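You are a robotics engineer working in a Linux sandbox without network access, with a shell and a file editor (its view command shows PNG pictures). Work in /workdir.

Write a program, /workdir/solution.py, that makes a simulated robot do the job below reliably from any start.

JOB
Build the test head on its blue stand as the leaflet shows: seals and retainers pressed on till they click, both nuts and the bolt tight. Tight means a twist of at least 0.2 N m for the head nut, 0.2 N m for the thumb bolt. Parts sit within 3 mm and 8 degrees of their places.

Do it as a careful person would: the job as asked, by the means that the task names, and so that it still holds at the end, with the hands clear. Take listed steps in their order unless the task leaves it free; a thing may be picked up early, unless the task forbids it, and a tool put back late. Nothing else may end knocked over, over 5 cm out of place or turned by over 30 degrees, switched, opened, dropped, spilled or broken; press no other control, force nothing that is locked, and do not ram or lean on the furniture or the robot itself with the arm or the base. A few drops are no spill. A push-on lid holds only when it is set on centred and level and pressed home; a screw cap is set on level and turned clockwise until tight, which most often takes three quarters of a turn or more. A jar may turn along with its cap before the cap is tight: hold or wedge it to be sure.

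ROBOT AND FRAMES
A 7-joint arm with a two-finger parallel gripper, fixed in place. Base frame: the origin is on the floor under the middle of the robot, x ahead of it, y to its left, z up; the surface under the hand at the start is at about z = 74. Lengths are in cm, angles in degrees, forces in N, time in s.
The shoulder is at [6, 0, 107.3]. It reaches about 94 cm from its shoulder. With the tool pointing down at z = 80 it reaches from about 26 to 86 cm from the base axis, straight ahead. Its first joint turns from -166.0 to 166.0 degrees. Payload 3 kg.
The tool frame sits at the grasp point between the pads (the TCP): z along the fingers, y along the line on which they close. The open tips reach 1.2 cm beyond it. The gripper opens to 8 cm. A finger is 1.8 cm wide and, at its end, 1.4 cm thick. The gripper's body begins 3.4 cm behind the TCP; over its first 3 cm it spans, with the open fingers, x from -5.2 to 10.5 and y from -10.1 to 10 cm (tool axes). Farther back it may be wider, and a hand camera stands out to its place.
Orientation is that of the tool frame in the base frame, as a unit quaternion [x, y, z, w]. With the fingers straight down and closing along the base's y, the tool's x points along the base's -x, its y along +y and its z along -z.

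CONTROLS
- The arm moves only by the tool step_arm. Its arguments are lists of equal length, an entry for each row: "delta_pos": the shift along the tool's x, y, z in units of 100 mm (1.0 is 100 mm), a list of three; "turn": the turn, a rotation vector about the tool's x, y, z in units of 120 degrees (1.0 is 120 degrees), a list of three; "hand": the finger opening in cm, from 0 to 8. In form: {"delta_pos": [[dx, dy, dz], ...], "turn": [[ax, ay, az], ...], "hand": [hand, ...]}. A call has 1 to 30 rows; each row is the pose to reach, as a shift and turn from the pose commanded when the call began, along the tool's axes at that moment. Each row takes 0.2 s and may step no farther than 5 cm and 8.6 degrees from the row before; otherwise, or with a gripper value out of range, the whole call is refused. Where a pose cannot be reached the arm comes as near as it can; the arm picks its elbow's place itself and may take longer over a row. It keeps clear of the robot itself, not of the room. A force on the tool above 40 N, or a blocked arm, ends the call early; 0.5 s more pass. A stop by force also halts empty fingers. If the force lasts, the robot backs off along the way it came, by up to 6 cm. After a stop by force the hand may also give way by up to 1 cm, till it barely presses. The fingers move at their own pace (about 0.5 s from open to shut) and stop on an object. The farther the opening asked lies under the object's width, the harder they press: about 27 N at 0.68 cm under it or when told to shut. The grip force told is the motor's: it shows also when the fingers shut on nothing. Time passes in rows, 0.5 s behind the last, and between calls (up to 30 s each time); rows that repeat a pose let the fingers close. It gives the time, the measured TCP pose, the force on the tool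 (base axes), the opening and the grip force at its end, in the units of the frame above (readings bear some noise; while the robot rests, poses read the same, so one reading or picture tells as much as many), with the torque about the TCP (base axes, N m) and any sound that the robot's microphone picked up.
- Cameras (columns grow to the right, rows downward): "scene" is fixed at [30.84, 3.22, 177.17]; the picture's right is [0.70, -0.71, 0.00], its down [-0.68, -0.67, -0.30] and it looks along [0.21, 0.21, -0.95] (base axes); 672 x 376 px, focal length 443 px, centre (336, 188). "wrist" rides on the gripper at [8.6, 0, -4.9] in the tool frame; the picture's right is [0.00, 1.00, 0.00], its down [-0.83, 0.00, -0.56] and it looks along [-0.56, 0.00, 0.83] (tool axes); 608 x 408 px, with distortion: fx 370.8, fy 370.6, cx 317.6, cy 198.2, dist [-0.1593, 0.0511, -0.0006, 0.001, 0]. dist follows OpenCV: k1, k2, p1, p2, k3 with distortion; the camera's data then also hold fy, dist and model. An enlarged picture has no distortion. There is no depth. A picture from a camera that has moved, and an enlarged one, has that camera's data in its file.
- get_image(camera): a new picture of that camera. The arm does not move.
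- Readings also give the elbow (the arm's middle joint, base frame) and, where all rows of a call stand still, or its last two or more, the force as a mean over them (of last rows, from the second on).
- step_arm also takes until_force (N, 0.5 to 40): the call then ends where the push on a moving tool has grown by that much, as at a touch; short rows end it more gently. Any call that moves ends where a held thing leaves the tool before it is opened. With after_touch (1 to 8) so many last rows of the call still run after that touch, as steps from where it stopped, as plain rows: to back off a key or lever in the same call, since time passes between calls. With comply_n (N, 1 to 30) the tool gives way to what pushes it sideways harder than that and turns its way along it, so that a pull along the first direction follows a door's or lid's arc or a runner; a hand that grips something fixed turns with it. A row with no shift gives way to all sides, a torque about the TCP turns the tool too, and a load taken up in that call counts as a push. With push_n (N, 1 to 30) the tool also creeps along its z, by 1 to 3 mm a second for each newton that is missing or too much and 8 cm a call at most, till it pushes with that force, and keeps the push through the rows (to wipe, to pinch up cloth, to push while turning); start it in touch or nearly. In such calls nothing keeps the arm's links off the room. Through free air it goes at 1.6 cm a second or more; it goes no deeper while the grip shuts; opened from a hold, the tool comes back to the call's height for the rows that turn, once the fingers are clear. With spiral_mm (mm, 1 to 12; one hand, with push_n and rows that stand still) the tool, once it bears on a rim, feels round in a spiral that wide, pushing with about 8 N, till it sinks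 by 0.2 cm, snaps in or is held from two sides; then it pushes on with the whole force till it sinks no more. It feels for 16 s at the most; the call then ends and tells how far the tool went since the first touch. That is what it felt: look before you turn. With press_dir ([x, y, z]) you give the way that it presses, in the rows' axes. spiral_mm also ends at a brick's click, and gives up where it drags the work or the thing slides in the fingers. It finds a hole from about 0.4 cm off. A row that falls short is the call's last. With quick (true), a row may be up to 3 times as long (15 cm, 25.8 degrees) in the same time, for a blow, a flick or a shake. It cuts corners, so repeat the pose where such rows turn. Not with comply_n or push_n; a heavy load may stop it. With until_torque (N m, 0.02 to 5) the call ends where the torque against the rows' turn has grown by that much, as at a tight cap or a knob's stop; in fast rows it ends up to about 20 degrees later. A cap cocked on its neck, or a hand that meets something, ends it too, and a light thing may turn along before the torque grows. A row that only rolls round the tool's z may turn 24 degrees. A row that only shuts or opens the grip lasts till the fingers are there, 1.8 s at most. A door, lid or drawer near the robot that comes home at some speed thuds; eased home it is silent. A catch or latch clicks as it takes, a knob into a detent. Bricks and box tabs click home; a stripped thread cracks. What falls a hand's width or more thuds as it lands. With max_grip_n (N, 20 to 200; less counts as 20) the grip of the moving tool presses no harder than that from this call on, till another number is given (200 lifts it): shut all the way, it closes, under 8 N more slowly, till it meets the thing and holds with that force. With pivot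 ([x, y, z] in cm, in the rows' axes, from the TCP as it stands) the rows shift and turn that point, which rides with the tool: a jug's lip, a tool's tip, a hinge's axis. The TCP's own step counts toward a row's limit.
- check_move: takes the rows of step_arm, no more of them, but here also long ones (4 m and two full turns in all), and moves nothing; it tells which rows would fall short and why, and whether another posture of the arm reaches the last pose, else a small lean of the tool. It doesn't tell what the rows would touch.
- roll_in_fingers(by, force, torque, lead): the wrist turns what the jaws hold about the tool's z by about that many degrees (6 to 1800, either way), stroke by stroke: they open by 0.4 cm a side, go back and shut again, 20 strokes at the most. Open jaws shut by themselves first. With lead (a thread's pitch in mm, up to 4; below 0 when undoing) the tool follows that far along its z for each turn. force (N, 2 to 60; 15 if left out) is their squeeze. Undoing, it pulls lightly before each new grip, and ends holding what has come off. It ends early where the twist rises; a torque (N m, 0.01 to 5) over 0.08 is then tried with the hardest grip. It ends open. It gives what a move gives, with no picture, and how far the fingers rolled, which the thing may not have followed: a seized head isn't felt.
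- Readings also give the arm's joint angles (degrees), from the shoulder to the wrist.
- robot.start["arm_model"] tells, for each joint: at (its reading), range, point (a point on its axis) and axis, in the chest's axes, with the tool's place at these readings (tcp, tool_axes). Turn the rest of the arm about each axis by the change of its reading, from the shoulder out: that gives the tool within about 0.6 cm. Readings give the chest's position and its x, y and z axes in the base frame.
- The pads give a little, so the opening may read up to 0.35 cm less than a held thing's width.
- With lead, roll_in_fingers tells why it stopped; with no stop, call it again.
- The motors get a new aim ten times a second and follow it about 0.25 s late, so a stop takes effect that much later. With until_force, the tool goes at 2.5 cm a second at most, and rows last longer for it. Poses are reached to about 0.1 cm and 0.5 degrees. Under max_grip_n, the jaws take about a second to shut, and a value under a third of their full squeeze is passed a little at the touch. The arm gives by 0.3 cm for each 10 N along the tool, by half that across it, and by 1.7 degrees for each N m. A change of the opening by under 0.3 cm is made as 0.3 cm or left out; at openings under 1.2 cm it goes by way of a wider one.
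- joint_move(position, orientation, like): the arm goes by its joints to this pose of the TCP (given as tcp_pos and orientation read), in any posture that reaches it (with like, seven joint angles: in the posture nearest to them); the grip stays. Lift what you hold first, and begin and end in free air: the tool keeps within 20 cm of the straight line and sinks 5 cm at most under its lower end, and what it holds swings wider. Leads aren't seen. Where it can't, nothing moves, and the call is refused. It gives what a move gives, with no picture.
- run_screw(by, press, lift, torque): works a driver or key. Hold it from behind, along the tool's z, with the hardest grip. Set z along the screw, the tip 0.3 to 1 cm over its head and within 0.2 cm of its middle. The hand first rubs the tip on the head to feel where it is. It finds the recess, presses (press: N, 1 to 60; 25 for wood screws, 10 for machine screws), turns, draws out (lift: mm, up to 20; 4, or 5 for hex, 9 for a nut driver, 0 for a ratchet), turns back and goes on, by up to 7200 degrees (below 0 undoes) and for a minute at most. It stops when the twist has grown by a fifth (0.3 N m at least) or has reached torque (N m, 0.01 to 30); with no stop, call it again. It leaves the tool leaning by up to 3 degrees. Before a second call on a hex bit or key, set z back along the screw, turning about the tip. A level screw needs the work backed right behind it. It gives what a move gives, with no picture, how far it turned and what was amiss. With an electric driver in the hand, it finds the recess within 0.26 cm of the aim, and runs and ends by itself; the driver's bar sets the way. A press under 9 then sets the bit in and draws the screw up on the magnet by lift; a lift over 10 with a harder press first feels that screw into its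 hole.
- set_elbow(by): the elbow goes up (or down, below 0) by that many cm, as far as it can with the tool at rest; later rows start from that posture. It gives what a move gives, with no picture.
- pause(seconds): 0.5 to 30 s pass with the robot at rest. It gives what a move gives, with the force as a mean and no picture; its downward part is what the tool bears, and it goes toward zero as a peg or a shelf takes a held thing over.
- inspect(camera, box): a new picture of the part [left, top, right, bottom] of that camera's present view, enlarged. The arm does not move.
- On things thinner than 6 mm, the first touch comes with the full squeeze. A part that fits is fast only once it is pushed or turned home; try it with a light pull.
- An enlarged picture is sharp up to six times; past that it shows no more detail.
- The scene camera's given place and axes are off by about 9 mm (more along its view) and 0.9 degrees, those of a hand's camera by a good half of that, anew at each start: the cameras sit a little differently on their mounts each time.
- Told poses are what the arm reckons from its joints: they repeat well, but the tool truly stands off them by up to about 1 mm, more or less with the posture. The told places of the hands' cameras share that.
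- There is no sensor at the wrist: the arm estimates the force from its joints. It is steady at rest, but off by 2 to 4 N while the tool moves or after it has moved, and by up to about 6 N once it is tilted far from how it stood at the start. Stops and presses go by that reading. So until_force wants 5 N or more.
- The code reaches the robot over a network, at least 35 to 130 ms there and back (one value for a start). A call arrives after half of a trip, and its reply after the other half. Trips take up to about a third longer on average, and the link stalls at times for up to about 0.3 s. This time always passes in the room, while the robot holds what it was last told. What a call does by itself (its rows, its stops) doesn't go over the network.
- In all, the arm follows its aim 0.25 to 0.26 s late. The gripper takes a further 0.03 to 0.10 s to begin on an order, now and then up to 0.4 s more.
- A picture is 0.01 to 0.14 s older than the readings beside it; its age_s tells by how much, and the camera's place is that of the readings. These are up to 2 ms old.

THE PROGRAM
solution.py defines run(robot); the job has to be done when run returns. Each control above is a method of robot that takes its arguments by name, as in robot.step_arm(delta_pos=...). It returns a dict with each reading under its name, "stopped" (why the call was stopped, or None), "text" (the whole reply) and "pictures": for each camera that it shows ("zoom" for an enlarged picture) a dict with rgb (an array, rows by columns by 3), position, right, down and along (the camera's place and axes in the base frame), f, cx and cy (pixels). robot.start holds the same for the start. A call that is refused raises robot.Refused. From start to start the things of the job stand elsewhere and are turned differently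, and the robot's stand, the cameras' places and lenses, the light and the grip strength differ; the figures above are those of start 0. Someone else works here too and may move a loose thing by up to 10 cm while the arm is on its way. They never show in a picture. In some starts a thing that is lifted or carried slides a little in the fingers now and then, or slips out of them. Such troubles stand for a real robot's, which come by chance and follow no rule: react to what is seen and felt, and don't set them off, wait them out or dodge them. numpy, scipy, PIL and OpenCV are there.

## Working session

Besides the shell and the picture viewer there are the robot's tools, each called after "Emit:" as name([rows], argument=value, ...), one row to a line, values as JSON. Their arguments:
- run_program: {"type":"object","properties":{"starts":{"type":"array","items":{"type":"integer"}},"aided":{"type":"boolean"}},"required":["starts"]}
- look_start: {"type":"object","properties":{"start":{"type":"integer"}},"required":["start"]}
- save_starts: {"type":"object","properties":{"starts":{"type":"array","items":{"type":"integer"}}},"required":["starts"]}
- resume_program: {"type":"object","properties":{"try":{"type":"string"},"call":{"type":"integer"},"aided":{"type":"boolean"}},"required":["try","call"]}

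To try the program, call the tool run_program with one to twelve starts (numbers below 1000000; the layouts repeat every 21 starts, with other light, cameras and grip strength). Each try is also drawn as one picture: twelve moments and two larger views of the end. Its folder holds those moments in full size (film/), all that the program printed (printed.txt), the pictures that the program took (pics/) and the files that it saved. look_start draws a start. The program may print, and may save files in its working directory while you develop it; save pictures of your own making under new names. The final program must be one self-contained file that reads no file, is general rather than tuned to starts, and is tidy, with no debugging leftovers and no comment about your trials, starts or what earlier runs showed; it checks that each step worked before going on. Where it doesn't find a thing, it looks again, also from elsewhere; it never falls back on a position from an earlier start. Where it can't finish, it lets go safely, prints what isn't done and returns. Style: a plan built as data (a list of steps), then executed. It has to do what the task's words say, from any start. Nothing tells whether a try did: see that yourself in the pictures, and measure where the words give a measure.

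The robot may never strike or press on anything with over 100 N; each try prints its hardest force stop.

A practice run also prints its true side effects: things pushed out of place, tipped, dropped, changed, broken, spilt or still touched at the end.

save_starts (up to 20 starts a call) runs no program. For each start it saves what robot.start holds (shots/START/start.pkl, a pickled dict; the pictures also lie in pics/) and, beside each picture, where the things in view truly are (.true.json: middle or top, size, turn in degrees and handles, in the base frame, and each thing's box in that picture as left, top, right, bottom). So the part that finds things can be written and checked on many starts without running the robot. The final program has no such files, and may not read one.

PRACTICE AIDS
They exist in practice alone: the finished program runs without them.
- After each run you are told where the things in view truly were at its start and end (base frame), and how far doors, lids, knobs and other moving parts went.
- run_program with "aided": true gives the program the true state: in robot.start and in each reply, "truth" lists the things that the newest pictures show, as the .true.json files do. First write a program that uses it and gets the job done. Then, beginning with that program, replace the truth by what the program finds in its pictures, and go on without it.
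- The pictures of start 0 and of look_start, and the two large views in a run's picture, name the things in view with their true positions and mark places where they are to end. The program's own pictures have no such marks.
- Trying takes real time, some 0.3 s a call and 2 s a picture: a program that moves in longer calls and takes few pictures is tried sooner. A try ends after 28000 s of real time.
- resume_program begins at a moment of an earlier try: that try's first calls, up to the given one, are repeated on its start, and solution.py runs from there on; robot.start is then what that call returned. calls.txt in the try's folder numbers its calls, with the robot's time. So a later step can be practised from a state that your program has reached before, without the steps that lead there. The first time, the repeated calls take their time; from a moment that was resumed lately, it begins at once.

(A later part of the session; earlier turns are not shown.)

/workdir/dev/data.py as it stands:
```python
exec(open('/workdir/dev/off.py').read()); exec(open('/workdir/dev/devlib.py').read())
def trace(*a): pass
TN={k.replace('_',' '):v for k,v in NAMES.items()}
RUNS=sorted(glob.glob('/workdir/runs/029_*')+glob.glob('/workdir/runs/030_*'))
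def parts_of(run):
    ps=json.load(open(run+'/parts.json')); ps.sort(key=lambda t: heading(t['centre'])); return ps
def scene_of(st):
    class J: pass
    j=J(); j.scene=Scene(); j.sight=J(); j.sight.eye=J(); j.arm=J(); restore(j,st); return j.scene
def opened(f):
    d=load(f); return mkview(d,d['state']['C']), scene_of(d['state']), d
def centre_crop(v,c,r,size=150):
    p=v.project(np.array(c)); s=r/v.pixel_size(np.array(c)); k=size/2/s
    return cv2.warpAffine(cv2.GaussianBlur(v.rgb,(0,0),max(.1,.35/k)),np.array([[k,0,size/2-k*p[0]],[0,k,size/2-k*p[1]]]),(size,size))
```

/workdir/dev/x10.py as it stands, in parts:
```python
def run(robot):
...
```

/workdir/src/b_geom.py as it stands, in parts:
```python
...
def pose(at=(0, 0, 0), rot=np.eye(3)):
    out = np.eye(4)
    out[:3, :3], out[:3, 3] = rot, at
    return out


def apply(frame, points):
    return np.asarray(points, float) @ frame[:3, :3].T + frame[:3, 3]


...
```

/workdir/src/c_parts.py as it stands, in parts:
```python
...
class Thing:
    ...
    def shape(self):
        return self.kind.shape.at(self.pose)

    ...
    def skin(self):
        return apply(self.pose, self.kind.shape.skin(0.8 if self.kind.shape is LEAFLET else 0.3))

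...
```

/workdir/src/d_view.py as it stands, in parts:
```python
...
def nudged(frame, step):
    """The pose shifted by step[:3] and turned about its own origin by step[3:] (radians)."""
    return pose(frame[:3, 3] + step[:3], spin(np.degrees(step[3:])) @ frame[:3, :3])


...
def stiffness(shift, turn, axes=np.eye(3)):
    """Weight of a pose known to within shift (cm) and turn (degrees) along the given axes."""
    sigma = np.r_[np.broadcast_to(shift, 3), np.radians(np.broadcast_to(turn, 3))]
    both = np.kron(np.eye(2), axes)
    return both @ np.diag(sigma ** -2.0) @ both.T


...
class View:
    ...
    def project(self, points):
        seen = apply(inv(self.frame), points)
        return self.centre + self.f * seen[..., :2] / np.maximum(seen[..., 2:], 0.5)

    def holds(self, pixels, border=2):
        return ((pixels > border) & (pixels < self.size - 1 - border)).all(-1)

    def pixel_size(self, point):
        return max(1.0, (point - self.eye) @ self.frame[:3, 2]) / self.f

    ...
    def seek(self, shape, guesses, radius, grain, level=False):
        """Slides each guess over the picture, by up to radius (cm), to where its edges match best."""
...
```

View /tmp/a.png

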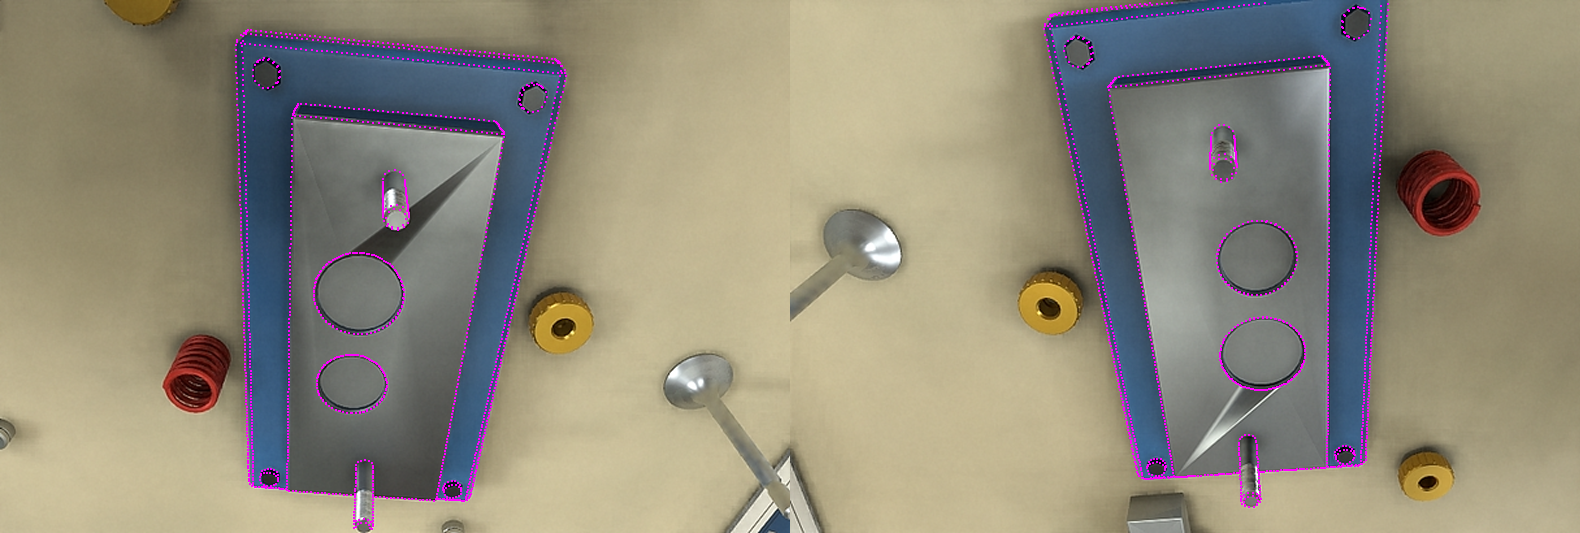

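```bash
cd /workdir; export OMP_NUM_THREADS=1 OPENBLAS_NUM_THREADS=1; cat > dev/m8.py <<'E'
exec(open('/workdir/dev/data.py').read())
from multiprocessing import Pool
cv2.setNumThreads(1)
def work(run):
    obs=[]; ps=[t for t in parts_of(run) if t['tilt']==0 and t['name'] in('spring seat','spring retainer','stem seal','head nut','lash cap')]
    for f in sorted(glob.glob(run+'/*_tile.png')+glob.glob(run+'/*_close*.png')+glob.glob(run+'/*_hover*.png')):
        v,sc,d=opened(f); C=d['state']['C']
        for t in ps:
            k=TN[t['name']]; T=pose((*t['centre'][:2],t['foot_top_z'][0])); px=v.project(T[:3,3])
            if not v.holds(px,1.5/v.pixel_size(T[:3,3])) or (T[:3,3]-v.eye)@v.frame[:3,2]<5: continue
            s=v.seek(k.shape,[T],.5,.05,level=True)
            if not s: continue
            fit=v.fit(k.shape,s[0].pose,stiffness((1,1,.003),.01),reach=.08)
            if fit.score>.62:
                top=Z*k.shape.skin()[:,2].max()*.8; q=apply(inv(v.frame),fit.pose[:3,3]+top)
                obs.append((d['told'],q[:2]/q[2],T[:3,3]+top))
    def res(x):
        Cn=nudged(C,x[:6]); out=[]
        for told,b,P in obs:
            F=told@Cn; r=P[:2]/norm(P[:2]); q=apply(inv(F),P+np.r_[x[6:8]+r*x[8]*(norm(F[:2,3])-55)/30,0]); out.append((q[:2]/q[2]-b)*q[2]/.05)
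        return np.r_[np.concatenate(out),x[6:]/.2]
    r=least_squares(res,np.zeros(9),loss='soft_l1')
    print(run[-2:],len(obs),r.x[:3],np.degrees(r.x[3:6]),r.x[6:],'%.3f'%(np.median(abs(r.fun))*.05*1.48),flush=True)
    return nudged(C,r.x[:6]),r.x
with Pool(2) as P: out=P.map(work,RUNS,1)
print(np.mean([x for _,x in out],0),np.std([x for _,x in out],0),np.mean([c[:3,3] for c,_ in out],0))
pickle.dump({r:c for r,(c,_) in zip(RUNS,out)},open('/workdir/dev/trueC.pk','wb'))
E
time python3 dev/m8.py
```

```text
21 36 [-0.01  0.08  0.04] [-0.09  0.05 -0.  ] [ 0.01 -0.07 -0.03] 0.021
22 41 [0.04 0.06 0.  ] [ 0.05  0.   -0.17] [ 0.03 -0.04  0.05] 0.030
23 33 [0.09 0.06 0.05] [ 0.05 -0.01 -0.09] [-0.08 -0.06  0.05] 0.025
24 44 [0.04 0.02 0.05] [-0.1   0.   -0.14] [-0.05  0.05  0.01] 0.022
25 27 [ 0.02 -0.01  0.03] [-0.15 -0.06  0.06] [-0.03  0.05 -0.01] 0.019
26 39 [0.08 0.08 0.04] [ 0.    0.1  -0.12] [ 0.02 -0.07 -0.01] 0.034
27 45 [0.04 0.06 0.03] [ 0.02 -0.01 -0.04] [-0.09 -0.02  0.06] 0.032
28 43 [-0.03  0.02  0.03] [-0.1  0.1 -0.4] [0.04 0.02 0.02] 0.030
31 40 [0.03 0.04 0.03] [-0.01  0.   -0.19] [-0.09  0.05  0.  ] 0.039
33 39 [-0.04  0.06 -0.01] [-0.01  0.13 -0.08] [ 0.    0.03 -0.04] 0.022
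35 37 [ 0.09 -0.01  0.03] [-0.12 -0.16  0.  ] [-0.05 -0.05 -0.02] 0.033
34 50 [-0.03  0.06  0.04] [-0.03  0.08 -0.03] [ 0.06  0.01 -0.06] 0.025
36 34 [-0.    0.05  0.04] [ 0.    0.02 -0.01] [ 0.07 -0.05 -0.02] 0.025
37 36 [0.08 0.04 0.04] [-0.05 -0.08  0.02] [0.01 0.09 0.02] 0.030
38 39 [0.05 0.02 0.02] [-0.06  0.03 -0.02] [ 0.07 -0.14  0.04] 0.029
40 41 [-0.02 -0.02  0.02] [-0.18  0.07 -0.22] [0.02 0.   0.05] 0.033
[ 0.03  0.04  0.03 -0.    0.   -0.   -0.   -0.01  0.01] [0.04 0.03 0.02 0.   0.   0.   0.05 0.06 0.03] [-0.1   0.06  0.34]
real	0m17.035s
user	0m29.337s
sys	0m2.125s
```

```bash
cd /workdir; ls; wc src/*.py dev/*.py; cat dev/build.sh; cat src/a_head.py src/b_geom.py src/c_parts.py
```

```text
dev
pics
runs
shots
solution.py
src
start0
    16     97    615 src/a_head.py
   224   1115   8666 src/b_geom.py
   177   1199   8316 src/c_parts.py
   177   1125   9271 src/d_view.py
   118    691   6027 src/e_arm.py
   133    811   6666 src/f_scene.py
    68    414   3701 src/g_eye.py
   124    839   6577 src/h_parts_finding.py
   195   1117  10228 src/h_sight.py
    88    554   4580 src/i_hand.py
    25    108   1570 dev/an1.py
    45    367   2526 dev/armlib.py
    14     47    816 dev/data.py
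    50    431   3768 dev/devlib.py
    19     42    726 dev/e1.py
    22     46   1125 dev/e2.py
    26     56   1260 dev/e3.py
    23     73   1622 dev/e4.py
    44    120   2376 dev/feat.py
    35    149   2245 dev/feat2.py
    45    153   2415 dev/lib0.py
    20     54   1346 dev/m1.py
     8     23    440 dev/m2.py
    23     76   3177 dev/m3.py
    26     66   2102 dev/m4.py
    17     44   1562 dev/m5.py
    25     64   1802 dev/m6.py
    20    105   1504 dev/m7.py
    27     95   1681 dev/m8.py
    33    270   2484 dev/mech.py
    13     37    646 dev/mont.py
    97    315   6212 dev/off.py
     7     18    296 dev/offjob.py
    18     47   1069 dev/rect.py
     7     38    453 dev/show.py
    26    258   1761 dev/x1.py
    27    178   1551 dev/x10.py
    20    167   1246 dev/x2.py
     7     89    671 dev/x3.py
    31    227   2063 dev/x4.py
    25    146   1427 dev/x5.py
    24    166   1460 dev/x6.py
    15    167   1065 dev/x7.py
    33    258   1836 dev/x8.py
    21    187   1556 dev/x9.py
  2238  12649 124506 total
#!/bin/bash
# build.sh [extra files]: concatenates the sources into solution.py
cd /workdir; cat src/*.py "$@" > solution.py; python3 -c "import solution"
"""Builds the test head on its stand, as the leaflet shows.

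Lengths are in cm, angles in degrees, forces in N; poses are 4 x 4 matrices in the base frame.
Parts are found and measured by fitting their edges to wrist camera pictures; grasps and paths
are chosen with a clearance model of the hand. PLAN, at the end, lists the steps.
"""
from dataclasses import dataclass, field, replace
from functools import cached_property

import cv2
import numpy as np
from numpy.linalg import inv, norm
from scipy.optimize import least_squares
from scipy.spatial import ConvexHull
from scipy.spatial.transform import Rotation


# ---------------------------------------------------------------- poses

X, Y, Z = np.eye(3)


class Trouble(Exception):
    """A step did not work as meant."""


class Lost(Trouble):
    """A part is not where it was thought to be."""

    def __init__(self, part):
        super().__init__(f'the {part.kind.name} is not where it was')
        self.part = part


def unit(v):
    return v / np.maximum(norm(v, axis=-1, keepdims=True), 1e-12)


def spin(rotvec):
    """Rotation matrix for a rotation vector in degrees."""
    return cv2.Rodrigues(np.radians(np.asarray(rotvec, float)))[0]


def rotvec(rot):
    return Rotation.from_matrix(rot).as_rotvec(degrees=True)


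def true_axes(rot):
    """The rotation nearest to a matrix whose entries were rounded."""
    left, _, right = np.linalg.svd(rot)
    return left @ right


def pose(at=(0, 0, 0), rot=np.eye(3)):
    out = np.eye(4)
    out[:3, :3], out[:3, 3] = rot, at
    return out


def apply(frame, points):
    return np.asarray(points, float) @ frame[:3, :3].T + frame[:3, 3]


def shifted(frame, by):
    return pose(frame[:3, 3] + by, frame[:3, :3])


def angle(a, b):
    return np.degrees(np.arctan2(norm(np.cross(a, b)), a @ b))


def swing(a, b):
    """The smallest rotation that takes direction a to direction b."""
    axis = np.cross(a, b)
    if norm(axis) < 1e-9:
        axis = np.cross(a, X if abs(a[0]) < 0.9 else Y)
    return spin(unit(axis) * angle(a, b))


def heading(v):
    return np.degrees(np.arctan2(v[1], v[0]))


def wrap(degrees):
    return (degrees + 180) % 360 - 180


def between(a, b, share):
    turn = spin(rotvec(b[:3, :3] @ a[:3, :3].T) * share)
    return pose(a[:3, 3] + (b[:3, 3] - a[:3, 3]) * share, turn @ a[:3, :3])


def spread(a, b, step):
    """Evenly spaced points inside the stretch from a to b."""
    count = max(1, round(norm(b - a) / step))
    return a + np.outer((np.arange(count) + 0.5) / count, b - a)


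# ---------------------------------------------------------------- solids

class Lathe:
    """A solid of revolution about z, from a profile of (radius, height) pairs."""

    def __init__(self, *profile, outline=False):
        self.profile, self.outline = np.array(profile, float), outline      # outline: it shows no creases
        way = unit(np.diff(self.profile, axis=0))
        sharp = np.r_[True, (way[1:] * way[:-1]).sum(1) < 0.9, True][:len(profile)]
        self.rings = self.profile[sharp & (self.profile[:, 0] > 0)]
        self.spans = np.c_[self.profile[:-1], self.profile[1:]]

    @staticmethod
    def circles(rings, step):
        counts = np.maximum(8, 2 * np.pi * rings[:, 0] / step).astype(int)
        turn = np.concatenate([(np.arange(n) + 0.5) * 2 * np.pi / n for n in counts])
        r, z = np.repeat(rings, counts, axis=0).T
        cos, sin = np.cos(turn), np.sin(turn)
        return np.c_[r * cos, r * sin, z], np.c_[-sin, cos, 0 * z]

    def edges(self, eye, step):
        """Points and tangents of the creases, and of the outline as seen from the eye."""
        points, tangents = self.circles(self.rings, step)
        if self.outline:
            behind = ~self.hides(points, unit(points - eye), 0.1)
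            points, tangents = points[behind], tangents[behind]
        found = [(points, tangents)]
        far, toward = np.hypot(*eye[:2]), np.arctan2(eye[1], eye[0])
        for r0, z0, r1, z1 in self.spans[self.spans[:, 3] - self.spans[:, 1] > step / 2]:
            radius_at_eye = r0 + (r1 - r0) * (eye[2] - z0) / (z1 - z0)
            if abs(radius_at_eye) < far:
                for turn in toward + np.array([-1, 1]) * np.arccos(radius_at_eye / far):
                    out = np.array([np.cos(turn), np.sin(turn), 0])
                    a, b = out * r0 + Z * z0, out * r1 + Z * z1
                    points = spread(a, b, step)
                    found.append((points, np.tile(unit(b - a), (len(points), 1))))
        return [np.concatenate(column) for column in zip(*found)]

    def hides(self, points, rays, slack):
        """Which rays meet the solid, farther than slack from their start."""
        r0, z0, r1, z1 = self.spans.T
        slope = (r1 - r0) / np.where(z1 == z0, 1e-9, z1 - z0)
        (px, py, pz), (dx, dy, dz) = points.T[:, :, None], rays.T[:, :, None]
        flat, hit = z1 == z0, np.zeros(len(points), bool)
        with np.errstate(all='ignore'):
            t = (z0[flat] - pz) / dz
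            r = np.hypot(px + t * dx, py + t * dy)
            hit |= ((t > slack) & ((r - r0[flat]) * (r - r1[flat]) < 0)).any(1)
            r0, z0, z1, slope = r0[~flat], z0[~flat], z1[~flat], slope[~flat]
            here, growth = r0 + slope * (pz - z0), slope * dz
            a, b = dx * dx + dy * dy - growth ** 2, px * dx + py * dy - here * growth
            root = np.sqrt(b * b - a * (px * px + py * py - here ** 2))
            for t in ((-b - root) / a, (-b + root) / a):
                z = pz + t * dz
                hit |= ((t > slack) & ((z - z0) * (z - z1) < 0)).any(1)
        return hit

    def skin(self, step):
        rings = [spread(span[:2], span[2:], step) for span in self.spans]
        return self.circles(np.concatenate(rings + [self.rings]), step)[0]


class Hull:
    """A convex solid, from its corners."""

    def __init__(self, corners):
        self.corners = np.array(corners, float)
        hull = ConvexHull(self.corners)
        self.planes, self.triangles = np.unique(hull.equations.round(6), axis=0), self.corners[hull.simplices]
        self.creases = [self.corners[np.delete(hull.simplices[i], k)]
                        for i, others in enumerate(hull.neighbors) for k, j in enumerate(others)
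                        if i < j and hull.equations[i, :3] @ hull.equations[j, :3] < 0.95]

    def edges(self, eye, step):
        points = [spread(a, b, step) for a, b in self.creases]
        tangents = unit(np.array([b - a for a, b in self.creases]))
        return np.concatenate(points), np.repeat(tangents, [len(p) for p in points], axis=0)

    def hides(self, points, rays, slack):
        height = points @ self.planes[:, :3].T + self.planes[:, 3]
        rate = rays @ self.planes[:, :3].T
        t = -height / np.where(rate == 0, 1e-9, rate)
        enter, leave = np.where(rate < 0, t, -np.inf).max(1), np.where(rate >= 0, t, np.inf).min(1)
        return leave > np.maximum(enter, 0) + slack

    def distances(self, points):
        """At least how far each point is outside; below 0 inside."""
        return (points @ self.planes[:, :3].T + self.planes[:, 3]).max(1)

    def skin(self, step):
        points = [self.corners, self.edges(None, step)[0]]
        for a, b, c in self.triangles:
            for share in spread(np.zeros(1), np.ones(1), step / max(norm(b - a), norm(c - a)))[:, 0]:
                points.append(spread(a + (b - a) * share, a + (c - a) * share, step))
        return np.concatenate(points)


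def block(xs, ys, zs):
    return Hull([(x, y, z) for x in xs for y in ys for z in zs])


class Shape:
    """Solids, each with its pose; a bare solid stands at the origin."""

    def __init__(self, *solids):
        self.solids = [s if isinstance(s, tuple) else (s, np.eye(4)) for s in solids]
        self.skins = {}

    def __add__(self, other):
        return Shape(*self.solids, *other.solids)

    def at(self, frame):
        return Shape(*[(solid, frame @ own) for solid, own in self.solids])

    def hides(self, points, eye, slack=0.04):
        rays, hidden = unit(eye - points), np.zeros(len(points), bool)
        for solid, own in self.solids:
            left = ~hidden
            hidden[left] = solid.hides(apply(inv(own), points[left]), rays[left] @ own[:3, :3], slack)
        return hidden

    def edges(self, eye, step):
        """Points and tangents of the edges that can be seen from the eye."""
        found = [(solid.edges(apply(inv(own), eye), step), own) for solid, own in self.solids]
        points = np.concatenate([apply(own, p) for (p, _), own in found])
        tangents = np.concatenate([t @ own[:3, :3].T for (_, t), own in found])
        seen = ~self.hides(points, eye)
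        return points[seen], tangents[seen]

    def skin(self, step=0.3):
        """Points that cover the surface."""
        if step not in self.skins:
            points = np.concatenate([apply(own, s.skin(step)) for s, own in self.solids])
            if len(points) > 2000:
                points = points[np.unique((points / step).round(), axis=0, return_index=True)[1]]
            self.skins[step] = points
        return self.skins[step]


    def wrapping(self):
        """A box that holds the shape."""
        return block(*zip(self.skin().min(0), self.skin().max(0)))


# ---------------------------------------------------------------- the things of the job
# A part's origin is the middle of its foot, z up as it is built in. The stand's -y faces the robot.

BENCH = 74.0
PLATE = 3.4                 # top of the stand's plate, over the bench
POCKET = 0.1                # depth of the valve pockets
DECK = PLATE + 3.6          # top of the cylinder head's body
STEMS = [np.array([side * 2.1, -0.9, 0]) for side in (-1, 1)]
STUDS = [np.array([side * 6.6, 0, 0]) for side in (-1, 1)]
DOWELS = [np.array([side * 1.5, 1.72, 0]) for side in (-1, 1)]
POST = np.array([0, 1.72, 0])
PEDESTALS = [np.array([-9.0, y, 0]) for y in (-8, -2)]


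def slab(x, y, low, high):
    return block((-x, x), (-y, y), (low, high))


def mouth(radius, height):
    """The rim of a hole in a level face."""
    return Lathe((radius, height), (radius - 0.01, height))


def pin(radius, low, high, tip, chamfer):
    return Lathe((radius, low), (radius, high - chamfer), (tip, high), (0, high))


def each(solid, places):
    return [(solid, pose(at)) for at in places]


def valve(radius):
    return Shape(Lathe((0, 0), (radius, 0), (radius, 0.17), (0.8, 0.6), (0.5, 1.05), (0.348, 1.7), (0.348, 7.4),
                       (0.28, 7.46), (0.28, 7.64), (0.348, 7.7), (0.348, 8.89), (0.25, 9), (0, 9)))


def rocker(side):
    xs = (side * 1.65, side * 2.55)
    shaft = Lathe((0.5, 1.08), (0.5, 1.62), (0.845, 1.62), (0.845, 2.58), (0.5, 2.58), (0.5, 3.02), (0.42, 3.1),
                  (0, 3.1))
    return [(shaft, pose(Z * 6.39, spin(Y * 90 * side))),
            Hull([(x, y, z) for x in xs for y, z in ((-3.1, 5.62), (-3.1, 6.28), (-0.6, 5.73), (-0.6, 6.96))]),
            Hull([(x, y, z) for x in xs for y, z in ((2.0, 6.2), (2.0, 6.79), (0.6, 5.73), (0.6, 6.96))]),
            (Lathe((0, 5.65), (0.22, 5.65), (0.22, 7.48), (0, 7.48)), pose((side * 2.1, 1.6, 0)))]


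CORNERS = [np.array([x, y, 1]) for x in (-1, 1) for y in (-1, 1)]
STAND = Shape(
    Hull([sign * corner for sign in CORNERS for corner in
          ((10.55, 5.55, 0), (10.27, 5.83, 0), (10.55, 5.55, 1.07), (10.27, 5.83, 1.07), (10.27, 5.55, 1.35))]),
    slab(8.53, 3.59, 1.35, PLATE - 0.03),
    *each(pin(0.395, PLATE, 7.18, 0.3, 0.1), STUDS),
    *each(pin(0.46, 1.35, 1.63, 0.46, 0.01), [sign * (9.45, 4.73, 0) for sign in CORNERS]),
    (mouth(1.76, PLATE), pose(STEMS[0])), (mouth(1.51, PLATE), pose(STEMS[1])))
BOARD_PEGS = Shape((Lathe((0.9, 0.8), (0.9, 5.78), (0.44, 5.78), (0.44, 4.8)), pose((8.6, 7.1, 0))),
                   *each(pin(0.3, 0.8, 1.55, 0.18, 0.2), [(-3, 7.5, 0), (0, 7.5, 0)]))
BOARD = BOARD_PEGS + Shape(slab(12.48, 11.48, 0, 0.8), *each(Lathe((0.9, 0.8), (0.9, 1.5), (0, 1.5)), PEDESTALS))
LEAFLET = Shape(Hull([(x, y, z) for x in (-21.1, 21.1) for y, z in ((0, 0), (0.2, 0), (14.4, 26.6), (14.5, 26.4))]))

HEAD = Shape(
    slab(4.58, 2.75, 0, 3.6), (mouth(0.545, 3.6), pose(POST)),
    *[block((side * 4.58, side * 8.06), (-1.46, 1.46), (0, 2.06)) for side in (-1, 1)],
    *each(mouth(0.455, 2.06), STUDS), *each(pin(0.3, 3.6, 4.52, 0.185, 0.2), DOWELS),
    *each(Lathe((0.575, 3.6), (0.575, 4.72), (0.515, 4.78), (0.39, 4.78), (0.39, 3.8)), STEMS))
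NUT = Shape(Lathe((0.435, 0), (0.855, 0), (0.855, 0.5), (1.3, 0.5), (1.3, 1.39), (1.24, 1.45), (0.535, 1.45),
                  (0.435, 1.34), (0.435, 0)))
SEAT = Shape(Lathe((0.62, 0), (1.348, 0), (1.348, 0.3), (1.293, 0.355), (0.84, 0.355), (0.84, 0.58), (0.76, 0.66),
                   (0.67, 0.66), (0.62, 0.61), (0.62, 0)))
SEAL = Shape(Lathe((0.66, 0), (0.775, 0), (0.775, 0.42), (0.725, 0.485), (0.775, 0.55), (0.775, 0.94),
                   (0.675, 1.045), (0.49, 1.045), (0.39, 0.945), (0.39, 0.55), (0.5, 0.45), (0.61, 0.45),
                   (0.61, 0.05), (0.66, 0)))
SPRING = Shape(Lathe((0.92, 0), (1.12, 0), (1.19, 0.1), (1.19, 3.1), (1.12, 3.2), (0.92, 3.2), (0.92, 0)))
SPRING_OUTLINE = Shape(Lathe((0, 0), (1.12, 0), (1.19, 0.1), (1.19, 3.1), (1.12, 3.2), (0, 3.2), outline=True))
RETAINER = Shape(Lathe((0.41, 0), (0.8, 0), (0.8, 0.38), (1.247, 0.38), (1.247, 0.945), (1.19, 1), (0.576, 1),
                       (0.576, 1.005), (0.41, 1.005), (0.41, 0)))
CAP = Shape(Lathe((0, 0.7), (0.39, 0.7), (0.39, 0), (0.65, 0), (0.65, 0.55), (0.6, 0.605), (0.65, 0.66),
                  (0.65, 0.915), (0.554, 1.02), (0, 1.02)))
CARRIER = Shape(slab(2.17, 0.97, 0, 1.07), slab(1.08, 0.975, 1.07, 7.38), mouth(0.655, 7.383),
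                *each(mouth(0.33, 1.07), [(-1.5, 0, 0), (1.5, 0, 0)]), *rocker(-1), *rocker(1))
BOLT = Shape(Lathe((0, 0), (0.27, 0), (0.39, 0.15), (0.39, 8.13), (0.69, 8.13), (0.775, 8.21), (0.775, 8.82),
                   (1.2, 8.82), (1.28, 8.9), (1.28, 9.82), (1.2, 9.9), (0, 9.9)))


@dataclass(eq=False)
class Grip:
    """The pads close on the line from a to b, along across; on a round part, from any side."""
    a: np.ndarray
    b: np.ndarray
    width: float
    across: np.ndarray = None


def band(low, high, width):
    return Grip(Z * low, Z * high, width)


@dataclass(eq=False)
class Kind:
    name: str
    shape: Shape
    count: int = 1
    colour: str = ''
    leans: tuple = ()       # the leans at which it may come to rest
    steady: float = 0.0     # it falls back on its foot from this lean
    tips: float = 0.0       # how high over its foot the finger tips end when it is built in
    grips: tuple = ()       # the first is the one it is built in with

    @property
    def round(self):
        return len(self.shape.solids) == 1

    @property
    def middle(self):
        return (self.shape.skin().min(0) + self.shape.skin().max(0)) / 2

    @property
    def size(self):
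        return np.ptp(self.shape.skin(), axis=0).max()


ANY = (0, 30, 58, 90, 122, 150, 180)
INTAKE = Kind('intake valve', valve(1.6), 1, 'steel', (0, 98), 15, 7.3, (band(5, 8.9, 0.7),))
EXHAUST = Kind('exhaust valve', valve(1.35), 1, 'black', (0, 96.5), 15, 7.3, (band(5, 8.9, 0.7),))
HEADS = Kind('cylinder head', HEAD, 1, 'steel', (0,), 15, 2.6, (Grip(Z * 0.5, Z * 3.5, 5.6, Y),))
NUTS = Kind('head nut', NUT, 2, 'brass', ANY, 35, 0.7, (band(0.5, 1.4, 2.62),))
SEATS = Kind('spring seat', SEAT, 2, 'brass', ANY, 70, 0.0, (band(0, 0.33, 2.7),))
SEALS = Kind('stem seal', SEAL, 2, 'green', ANY, 45, 0.3, (band(0, 0.95, 1.55),))
SPRINGS = Kind('valve spring', SPRING, 2, 'red', (0, 25, 65, 90), 25, 1.7, (band(0.3, 3.1, 2.38),))
RETAINERS = Kind('spring retainer', RETAINER, 2, 'black', ANY, 30, 0.42, (band(0.38, 0.96, 2.5),))
CAPS = Kind('lash cap', CAP, 2, 'steel', ANY, 40, 0.3, (band(0, 0.92, 1.3),))
CARRIERS = Kind('rocker carrier', CARRIER, 1, 'orange', (0, 75, 98), 8, 5.8,
                (Grip(Z * 4.5, Z * 7.3, 2.0, Y), Grip(Z * 6.0, Z * 6.8, 6.2, X)))
BOLTS = Kind('thumb bolt', BOLT, 1, 'black', (84,), 0, 8.9, (band(8.85, 9.87, 2.6),))
KINDS = (CARRIERS, HEADS, SPRINGS, SEALS, BOLTS, EXHAUST, RETAINERS, SEATS, NUTS, INTAKE, CAPS)


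@dataclass(eq=False)
class Thing:
    kind: Kind
    pose: np.ndarray
    loose: bool = True
    score: float = 0.0      # how well it matched the picture it was found in

    @property
    def shape(self):
        return self.kind.shape.at(self.pose)

    @property
    def skin(self):
        return apply(self.pose, self.kind.shape.skin(0.8 if self.kind.shape is LEAFLET else 0.3))

    @property
    def middle(self):
        return apply(self.pose, self.kind.middle)

    @property
    def lean(self):
        return angle(self.pose[:3, 2], Z)


# The hand in tool axes; a finger has the face of its pad at y = 0.
TIP = 1.2
FINGER = Shape(block((-0.9, 0.9), (0, 1.45), (-0.55, TIP)),
               Hull([(x, y, z) for x in (-1, 1) for y, z in
                     ((0.1, -0.55), (1.5, 0), (2.7, -2.2), (2.7, -3.4), (0.1, -3.4))]))
BODY = Shape(Hull([sign * corner for sign in CORNERS for corner in
                   ((1.95, 10.2, -3.35), (2.25, 10.3, -4.2), (2.25, 10.3, -10))]),
             slab(3.3, 3.3, -10, -5), slab(6, 6, -30, -10), block((-5.4, -2.2), (-2.05, 2.05), (-10, -4.4)),
             block((2.2, 10.9), (-1.5, 1.5), (-10, -7.1)),
             Hull([(x, y, z) for y in (-1.5, 1.5) for x, z in ((6.3, -7.1), (9.75, -4.75), (10.9, -6.3), (10.9, -7.1))]))
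MOUNT = pose((8.6, 0, -4.9), spin(Y * -34.25) @ spin(Z * 90))


def fingers(gap):
    return FINGER.at(pose(Y * gap / 2)) + FINGER.at(pose(-Y * gap / 2, spin(Z * 180)))
```

```bash
cd /workdir; cat src/d_view.py src/e_arm.py
```

```text
# ---------------------------------------------------------------- fitting shapes to pictures

def nudged(frame, step):
    """The pose shifted by step[:3] and turned about its own origin by step[3:] (radians)."""
    return pose(frame[:3, 3] + step[:3], spin(np.degrees(step[3:])) @ frame[:3, :3])


def offset(frame, base):
    """The step that nudges base onto frame."""
    return np.r_[frame[:3, 3] - base[:3, 3], np.radians(rotvec(frame[:3, :3] @ base[:3, :3].T))]


def stiffness(shift, turn, axes=np.eye(3)):
    """Weight of a pose known to within shift (cm) and turn (degrees) along the given axes."""
    sigma = np.r_[np.broadcast_to(shift, 3), np.radians(np.broadcast_to(turn, 3))]
    both = np.kron(np.eye(2), axes)
    return both @ np.diag(sigma ** -2.0) @ both.T


@dataclass
class Fit:
    pose: np.ndarray
    score: float = 0.0      # how much of the shape's edges the picture shows, 0 to 1
    weight: np.ndarray = field(default_factory=lambda: np.zeros((6, 6)))


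@dataclass(eq=False)
class View:
    """A picture without distortion, and the pose of the camera that took it."""
    rgb: np.ndarray
    f: float
    centre: np.ndarray
    frame: np.ndarray
    tool: np.ndarray = None
    hand: Shape = field(default_factory=Shape)
    screen: Shape = field(default_factory=Shape)    # what may stand between the camera and the thing looked for

    def __post_init__(self):
        self.size, self.maps = np.array(self.rgb.shape[1::-1]), {}

    @property
    def eye(self):
        return self.frame[:3, 3]

    @cached_property
    def tone(self):
        return cv2.GaussianBlur(np.log(self.rgb.astype(np.float32) + 20), (0, 0), 0.9)

    def project(self, points):
        seen = apply(inv(self.frame), points)
        return self.centre + self.f * seen[..., :2] / np.maximum(seen[..., 2:], 0.5)

    def holds(self, pixels, border=2):
        return ((pixels > border) & (pixels < self.size - 1 - border)).all(-1)

    def pixel_size(self, point):
        return max(1.0, (point - self.eye) @ self.frame[:3, 2]) / self.f

    def on_level(self, pixels, height):
        """Where the rays through these pixels meet a level plane."""
        flat = (np.asarray(pixels) - self.centre) / self.f
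        rays = np.concatenate([flat, np.ones_like(flat[..., :1])], -1) @ self.frame[:3, :3].T
        return self.eye + rays * (height - self.eye[2]) / np.minimum(rays[..., 2:], -1e-3)

    def covered(self, points, margin):
        """The mask of pixels within margin (cm) of these points."""
        mask, pixels = np.zeros(self.tone.shape[:2], np.uint8), self.project(points)
        column, row = pixels[self.holds(pixels, 0)].round().astype(int).T
        mask[row, column] = 1
        width = 2 * min(30, round(margin / self.pixel_size(points.mean(0)))) + 1
        return cv2.dilate(mask, cv2.getStructuringElement(cv2.MORPH_ELLIPSE, (width, width))) > 0

    def outline(self, shape, frame, spacing):
        """The shape's visible edge points, with their pixels and their normals in the picture."""
        points, tangents = shape.at(frame).edges(self.eye, spacing * self.pixel_size(frame[:3, 3]))
        pixels = self.project(points)
        along = self.project(points + 0.01 * tangents) - pixels
        keep = self.holds(pixels) & (norm(along, axis=1) > 0.002 / self.pixel_size(frame[:3, 3]))
        keep[keep] = ~self.screen.hides(points[keep], self.eye)
        return points[keep], pixels[keep], unit(along[keep]) @ [[0, 1], [-1, 0]]

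    def crossings(self, pixels, normals, reach):
        """The strongest edges across each point: their distances in pixels, their weights 0 to 1."""
        steps = np.arange(-reach - 2, reach + 3)
        line = pixels[:, None] + normals[:, None] * steps[:, None]
        sideways = (normals @ [[0, 1], [-1, 0]])[:, None]
        tones = sum(cv2.remap(self.tone, (line + s * sideways).astype(np.float32), None, cv2.INTER_LINEAR,
                              borderMode=cv2.BORDER_REPLICATE) for s in (-1.5, 0, 1.5)) / 3
        slope = norm(tones[:, 2:] - tones[:, :-2], axis=2) / 2
        left, middle, right = slope[:, :-2], slope[:, 1:-1], slope[:, 2:]
        strength = np.where((middle >= left) & (middle > right), middle, 0)
        where = steps[2:-2] + 0.5 * (right - left) / np.maximum(2 * middle - left - right, 1e-6)
        best = np.argsort(-strength, axis=1)[:, :6]
        strength = np.take_along_axis(strength, best, 1)
        return np.take_along_axis(where, best, 1), strength ** 2 / (strength ** 2 + 0.025 ** 2)

    def slopes(self, points, pixels, normals, origin):
        """How far each edge point moves along its normal, for each way of nudging the pose."""
        depth = (points - self.eye) @ self.frame[:3, 2]
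        across = np.c_[normals * self.f, -((pixels - self.centre) * normals).sum(1)] / depth[:, None]
        across = across @ self.frame[:3, :3].T
        return np.c_[across, np.cross(points - origin, across)]

    def edge_maps(self, cell):
        """For eight directions, how clearly an edge runs through each cell of so many pixels."""
        if cell not in self.maps:
            gx, gy = (cv2.Sobel(self.tone, -1, dx, 1 - dx, scale=1 / 8) for dx in (1, 0))
            xx, xy, yy = (cv2.blur((a * b).sum(2), (3, 3)) for a, b in ((gx, gx), (gx, gy), (gy, gy)))
            maps = []
            for turn in np.arange(8) * np.pi / 8:
                cos, sin = float(np.cos(turn)), float(np.sin(turn))
                share = ((cos * cos * xx + 2 * cos * sin * xy + sin * sin * yy) / (xx + yy + 0.013 ** 2)) ** 2
                pooled = cv2.dilate(share, np.ones((cell | 1, cell | 1)))[::cell, ::cell]
                maps.append(cv2.GaussianBlur(pooled, (0, 0), 0.6))
            self.maps[cell] = np.array(maps)
        return self.maps[cell]

    def seek(self, shape, guesses, radius, grain, level=False):
        """Slides each guess over the picture, by up to radius (cm), to where its edges match best."""
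        size = self.pixel_size(guesses[0][:3, 3])
        cell = max(1, round(grain / size))
        span = int(radius / size / cell) + 1
        maps = np.pad(self.edge_maps(cell), ((0, 0), (span, span + 1), (span, span + 1)))
        windows = np.lib.stride_tricks.sliding_window_view(maps, (2 * span + 1,) * 2, (1, 2))
        found = []
        for guess in guesses:
            points, pixels, normals = self.outline(shape, guess, max(4, 2 * cell))
            if len(points) < 8:
                continue
            column, row = np.round(pixels / cell).astype(int).T
            way = np.round(np.arctan2(normals[:, 1], normals[:, 0]) * 8 / np.pi).astype(int) % 8
            scores = windows[way, row, column].mean(0)
            slide = (np.array(np.unravel_index(scores.argmax(), scores.shape))[::-1] - span) * cell
            middle = points.mean(0)
            if level:
                move = self.on_level(self.project(middle) + slide, middle[2]) - middle
            else:
                move = self.frame[:3, :2] @ slide * self.pixel_size(middle)
            found.append(Fit(shifted(guess, move), float(scores.max())))
        return sorted(found, key=lambda fit: -fit.score)

    def fit(self, shape, start, hold, prior=None, reach=0.15):
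        """Draws the shape onto the picture's edges from up to reach (cm) away; hold ties it to prior."""
        prior = start if prior is None else prior
        result = Fit(start)
        first = np.clip(reach / self.pixel_size(start[:3, 3]), 3, 40)
        for span in (first, max(3, first / 2.5), 3):
            points, pixels, normals = self.outline(shape, result.pose, 4)
            if len(points) < 12:
                return Fit(result.pose)
            where, weights = self.crossings(pixels, normals, int(span) + 1)
            slopes = self.slopes(points, pixels, normals, result.pose[:3, 3])
            away, step = offset(result.pose, prior), np.zeros(6)
            trust = min(1.0, 60 / len(points))
            for blur in np.geomspace(span / 2, max(0.9, span / 6), 8):
                shares = weights * np.exp(-0.5 * ((where - (slopes @ step)[:, None]) / blur) ** 2)
                support = shares.max(1)
                shares /= shares.sum(1, keepdims=True) + 0.15
                weight = (slopes.T * shares.sum(1)) @ slopes * trust
                step = np.linalg.solve(weight + hold, slopes.T @ (shares * where).sum(1) * trust - hold @ away)
            result = Fit(nudged(result.pose, step), support.mean(), weight)
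        return result


    def explained(self, shape, frame):
        """The share of the picture's edges on the shape that are edges of the shape."""
        if 'ridges' not in self.maps:
            gx, gy = (cv2.Sobel(self.tone, -1, dx, 1 - dx, scale=1 / 8) for dx in (1, 0))
            thin = cv2.Canny((gx * 2000).astype(np.int16), (gy * 2000).astype(np.int16), 20, 30, L2gradient=True)
            square = (gx ** 2 + gy ** 2).sum(2)
            self.maps['ridges'] = (thin > 0) * square / (square + 0.04 ** 2)
        points = self.outline(shape, frame, 2)[0]
        if len(points) < 12:
            return 0.0
        inside = self.maps['ridges'] * self.covered(apply(frame, shape.skin()), 0.3)
        return (inside * self.covered(points, 2.4 * self.pixel_size(points.mean(0)))).sum() / (inside.sum() + 1)


# ---------------------------------------------------------------- the arm

DOWN = np.diag([-1.0, 1.0, -1.0])   # fingers down, the camera on the side of -x
OPEN = 8.0


def upright(yaw, tilt=0.0):
    """Tool axes that close level; a tilt above 0 raises the camera."""
    return spin(Z * yaw) @ spin(Y * tilt) @ DOWN


class Chain:
    """The arm's joints: where they put the tool, and which angles reach a pose."""

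    def __init__(self, start):
        model, chest = start['arm_model'], np.array(start['chest position'])
        self.zero, self.axes = np.array(model['at']), unit(np.array(model['axis']))
        self.points = np.array(model['point']) + chest
        self.tool = pose(np.array(model['tcp']) + chest, true_axes(np.array(model['tool_axes']).T))
        self.low, self.high = np.array(model['range']).T + np.array([[4], [-4]])

    def forward(self, joints):
        """For each row of angles: the tool's pose, and a point and the direction of each axis."""
        frames = np.tile(np.eye(4), (len(joints), 1, 1))
        points, axes = [], []
        for point, axis, turn in zip(self.points, self.axes, (joints - self.zero).T):
            points.append(frames[:, :3, :3] @ point + frames[:, :3, 3])
            axes.append(frames[:, :3, :3] @ axis)
            link = np.tile(np.eye(4), (len(joints), 1, 1))
            link[:, :3, :3] = Rotation.from_rotvec(np.outer(turn, axis), degrees=True).as_matrix()
            link[:, :3, 3] = point - link[:, :3, :3] @ point
            frames = frames @ link
        return frames @ self.tool, np.stack(points, 1), np.stack(axes, 1)

    def solve(self, tools):
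        """Angles that reach these poses with the elbow up, and how far each posture is from a limit."""
        tools = np.asarray(tools)
        wrists = tools[:, :3, 3] - 20 * tools[:, :3, 2]
        joints = np.tile([0.0, 20, 0, 110, 0, 50, 0], (len(tools), 1))
        joints[:, 0] = np.degrees(np.arctan2(wrists[:, 1], wrists[:, 0]))
        yaws = np.degrees(np.arctan2(tools[:, 1, 1], tools[:, 0, 1])) - 90
        joints[:, 6] = wrap(joints[:, 0] - yaws + 45) - 45
        for count in range(24):
            reached, points, axes = self.forward(joints)
            turn = Rotation.from_matrix(tools[:, :3, :3] @ reached[:, :3, :3].transpose(0, 2, 1))
            error = np.c_[(tools - reached)[:, :3, 3] / 30, turn.as_rotvec()]
            if abs(error).max() < 1e-4:
                break
            slope = np.concatenate([np.cross(axes, reached[:, None, :3, 3] - points) / 30, axes], 2)
            slope[:, 2] = 0
            step = np.linalg.solve(slope @ slope.transpose(0, 2, 1) + 1e-3 * np.eye(7), slope @ error[..., None])
            step = np.degrees(step[..., 0])
            joints += step * np.minimum(1, 25 / (abs(step).max(1, keepdims=True) + 1e-9))
            joints[:, 6] = wrap(joints[:, 6] + 45) - 45
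            joints[:, :6] = np.clip(joints[:, :6], self.low[:6] - 1, self.high[:6] + 1)
        room = np.minimum(joints - self.low, self.high - joints)
        room[:, 3] = np.minimum(room[:, 3], joints[:, 3] - 33)      # the arm is stretched out at 27
        room[:, 4] = np.maximum(joints[:, 5] - 12, 6 - abs(joints[:, 4]))   # a straight wrist can't lean sideways
        return joints, np.where(abs(error).max(1) < 1e-3, room.min(1), -1)


class Arm:
    """Moves the tool along rows of poses and keeps the latest readings."""

    def __init__(self, robot):
        self.robot, self.chain = robot, Chain(robot.start)
        self.opening = OPEN
        self.note(robot.start)

    def note(self, reply):
        self.tool = pose(reply['tcp_pos'], Rotation.from_quat(reply['orientation']).as_matrix())
        self.joints, self.gap = np.array(reply['joint angles']), reply['finger_gap']
        self.force, self.moment = np.array(reply['wrist_force']), np.array(reply['moment'])
        return reply

    def rows(self, steps, openings=None, **options):
        """One call of rows, each a pose in the axes of the tool as it is aimed now."""
        openings = np.broadcast_to(self.opening if openings is None else openings, len(steps))
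        self.opening = float(np.clip(openings[-1], 0, OPEN))
        return self.note(self.robot.step_arm(
            delta_pos=[(step[:3, 3] / 10).tolist() for step in steps],
            turn=[(rotvec(step[:3, :3]) / 120).tolist() for step in steps],
            hand=np.clip(openings, 0, OPEN).tolist(), **options))

    def follow(self, waypoints, pace=4.5, **options):
        """Goes through the waypoints by at most pace (cm) a row; the reply tells of a stop."""
        track = [self.tool]
        for point in waypoints:
            last = track[-1]
            turn = norm(rotvec(point[:3, :3] @ last[:3, :3].T))
            count = int(max(norm(point[:3, 3] - last[:3, 3]) / pace, turn / 7.5)) + 1
            track += [between(last, point, (k + 1) / count) for k in range(count)]
        aim, track = track[0], track[1:]
        while track:
            count = 1
            while count < min(30, len(track)) and norm(rotvec(track[count][:3, :3] @ aim[:3, :3].T)) < 150:
                count += 1
            reply = self.rows([inv(aim) @ point for point in track[:count]], **options)
            aim, track = track[count - 1], track[count:]
            if reply['stopped'] or norm(aim[:3, 3] - self.tool[:3, 3]) > 1.5:
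                break
        return reply

    def grip(self, opening, **options):
        """Sets the fingers, with the tool at rest."""
        return self.rows([np.eye(4)], opening, **options)

    def take_posture(self, tool):
        """Brings the elbow back up over the arm, with the tool at this pose."""
        joints, room = self.chain.solve([tool])
        if room[0] >= 0:
            try:
                self.note(self.robot.joint_move(position=tool[:3, 3].tolist(), like=joints[0].tolist(),
                                                orientation=Rotation.from_matrix(tool[:3, :3]).as_quat().tolist()))
            except self.robot.Refused:
                pass
```

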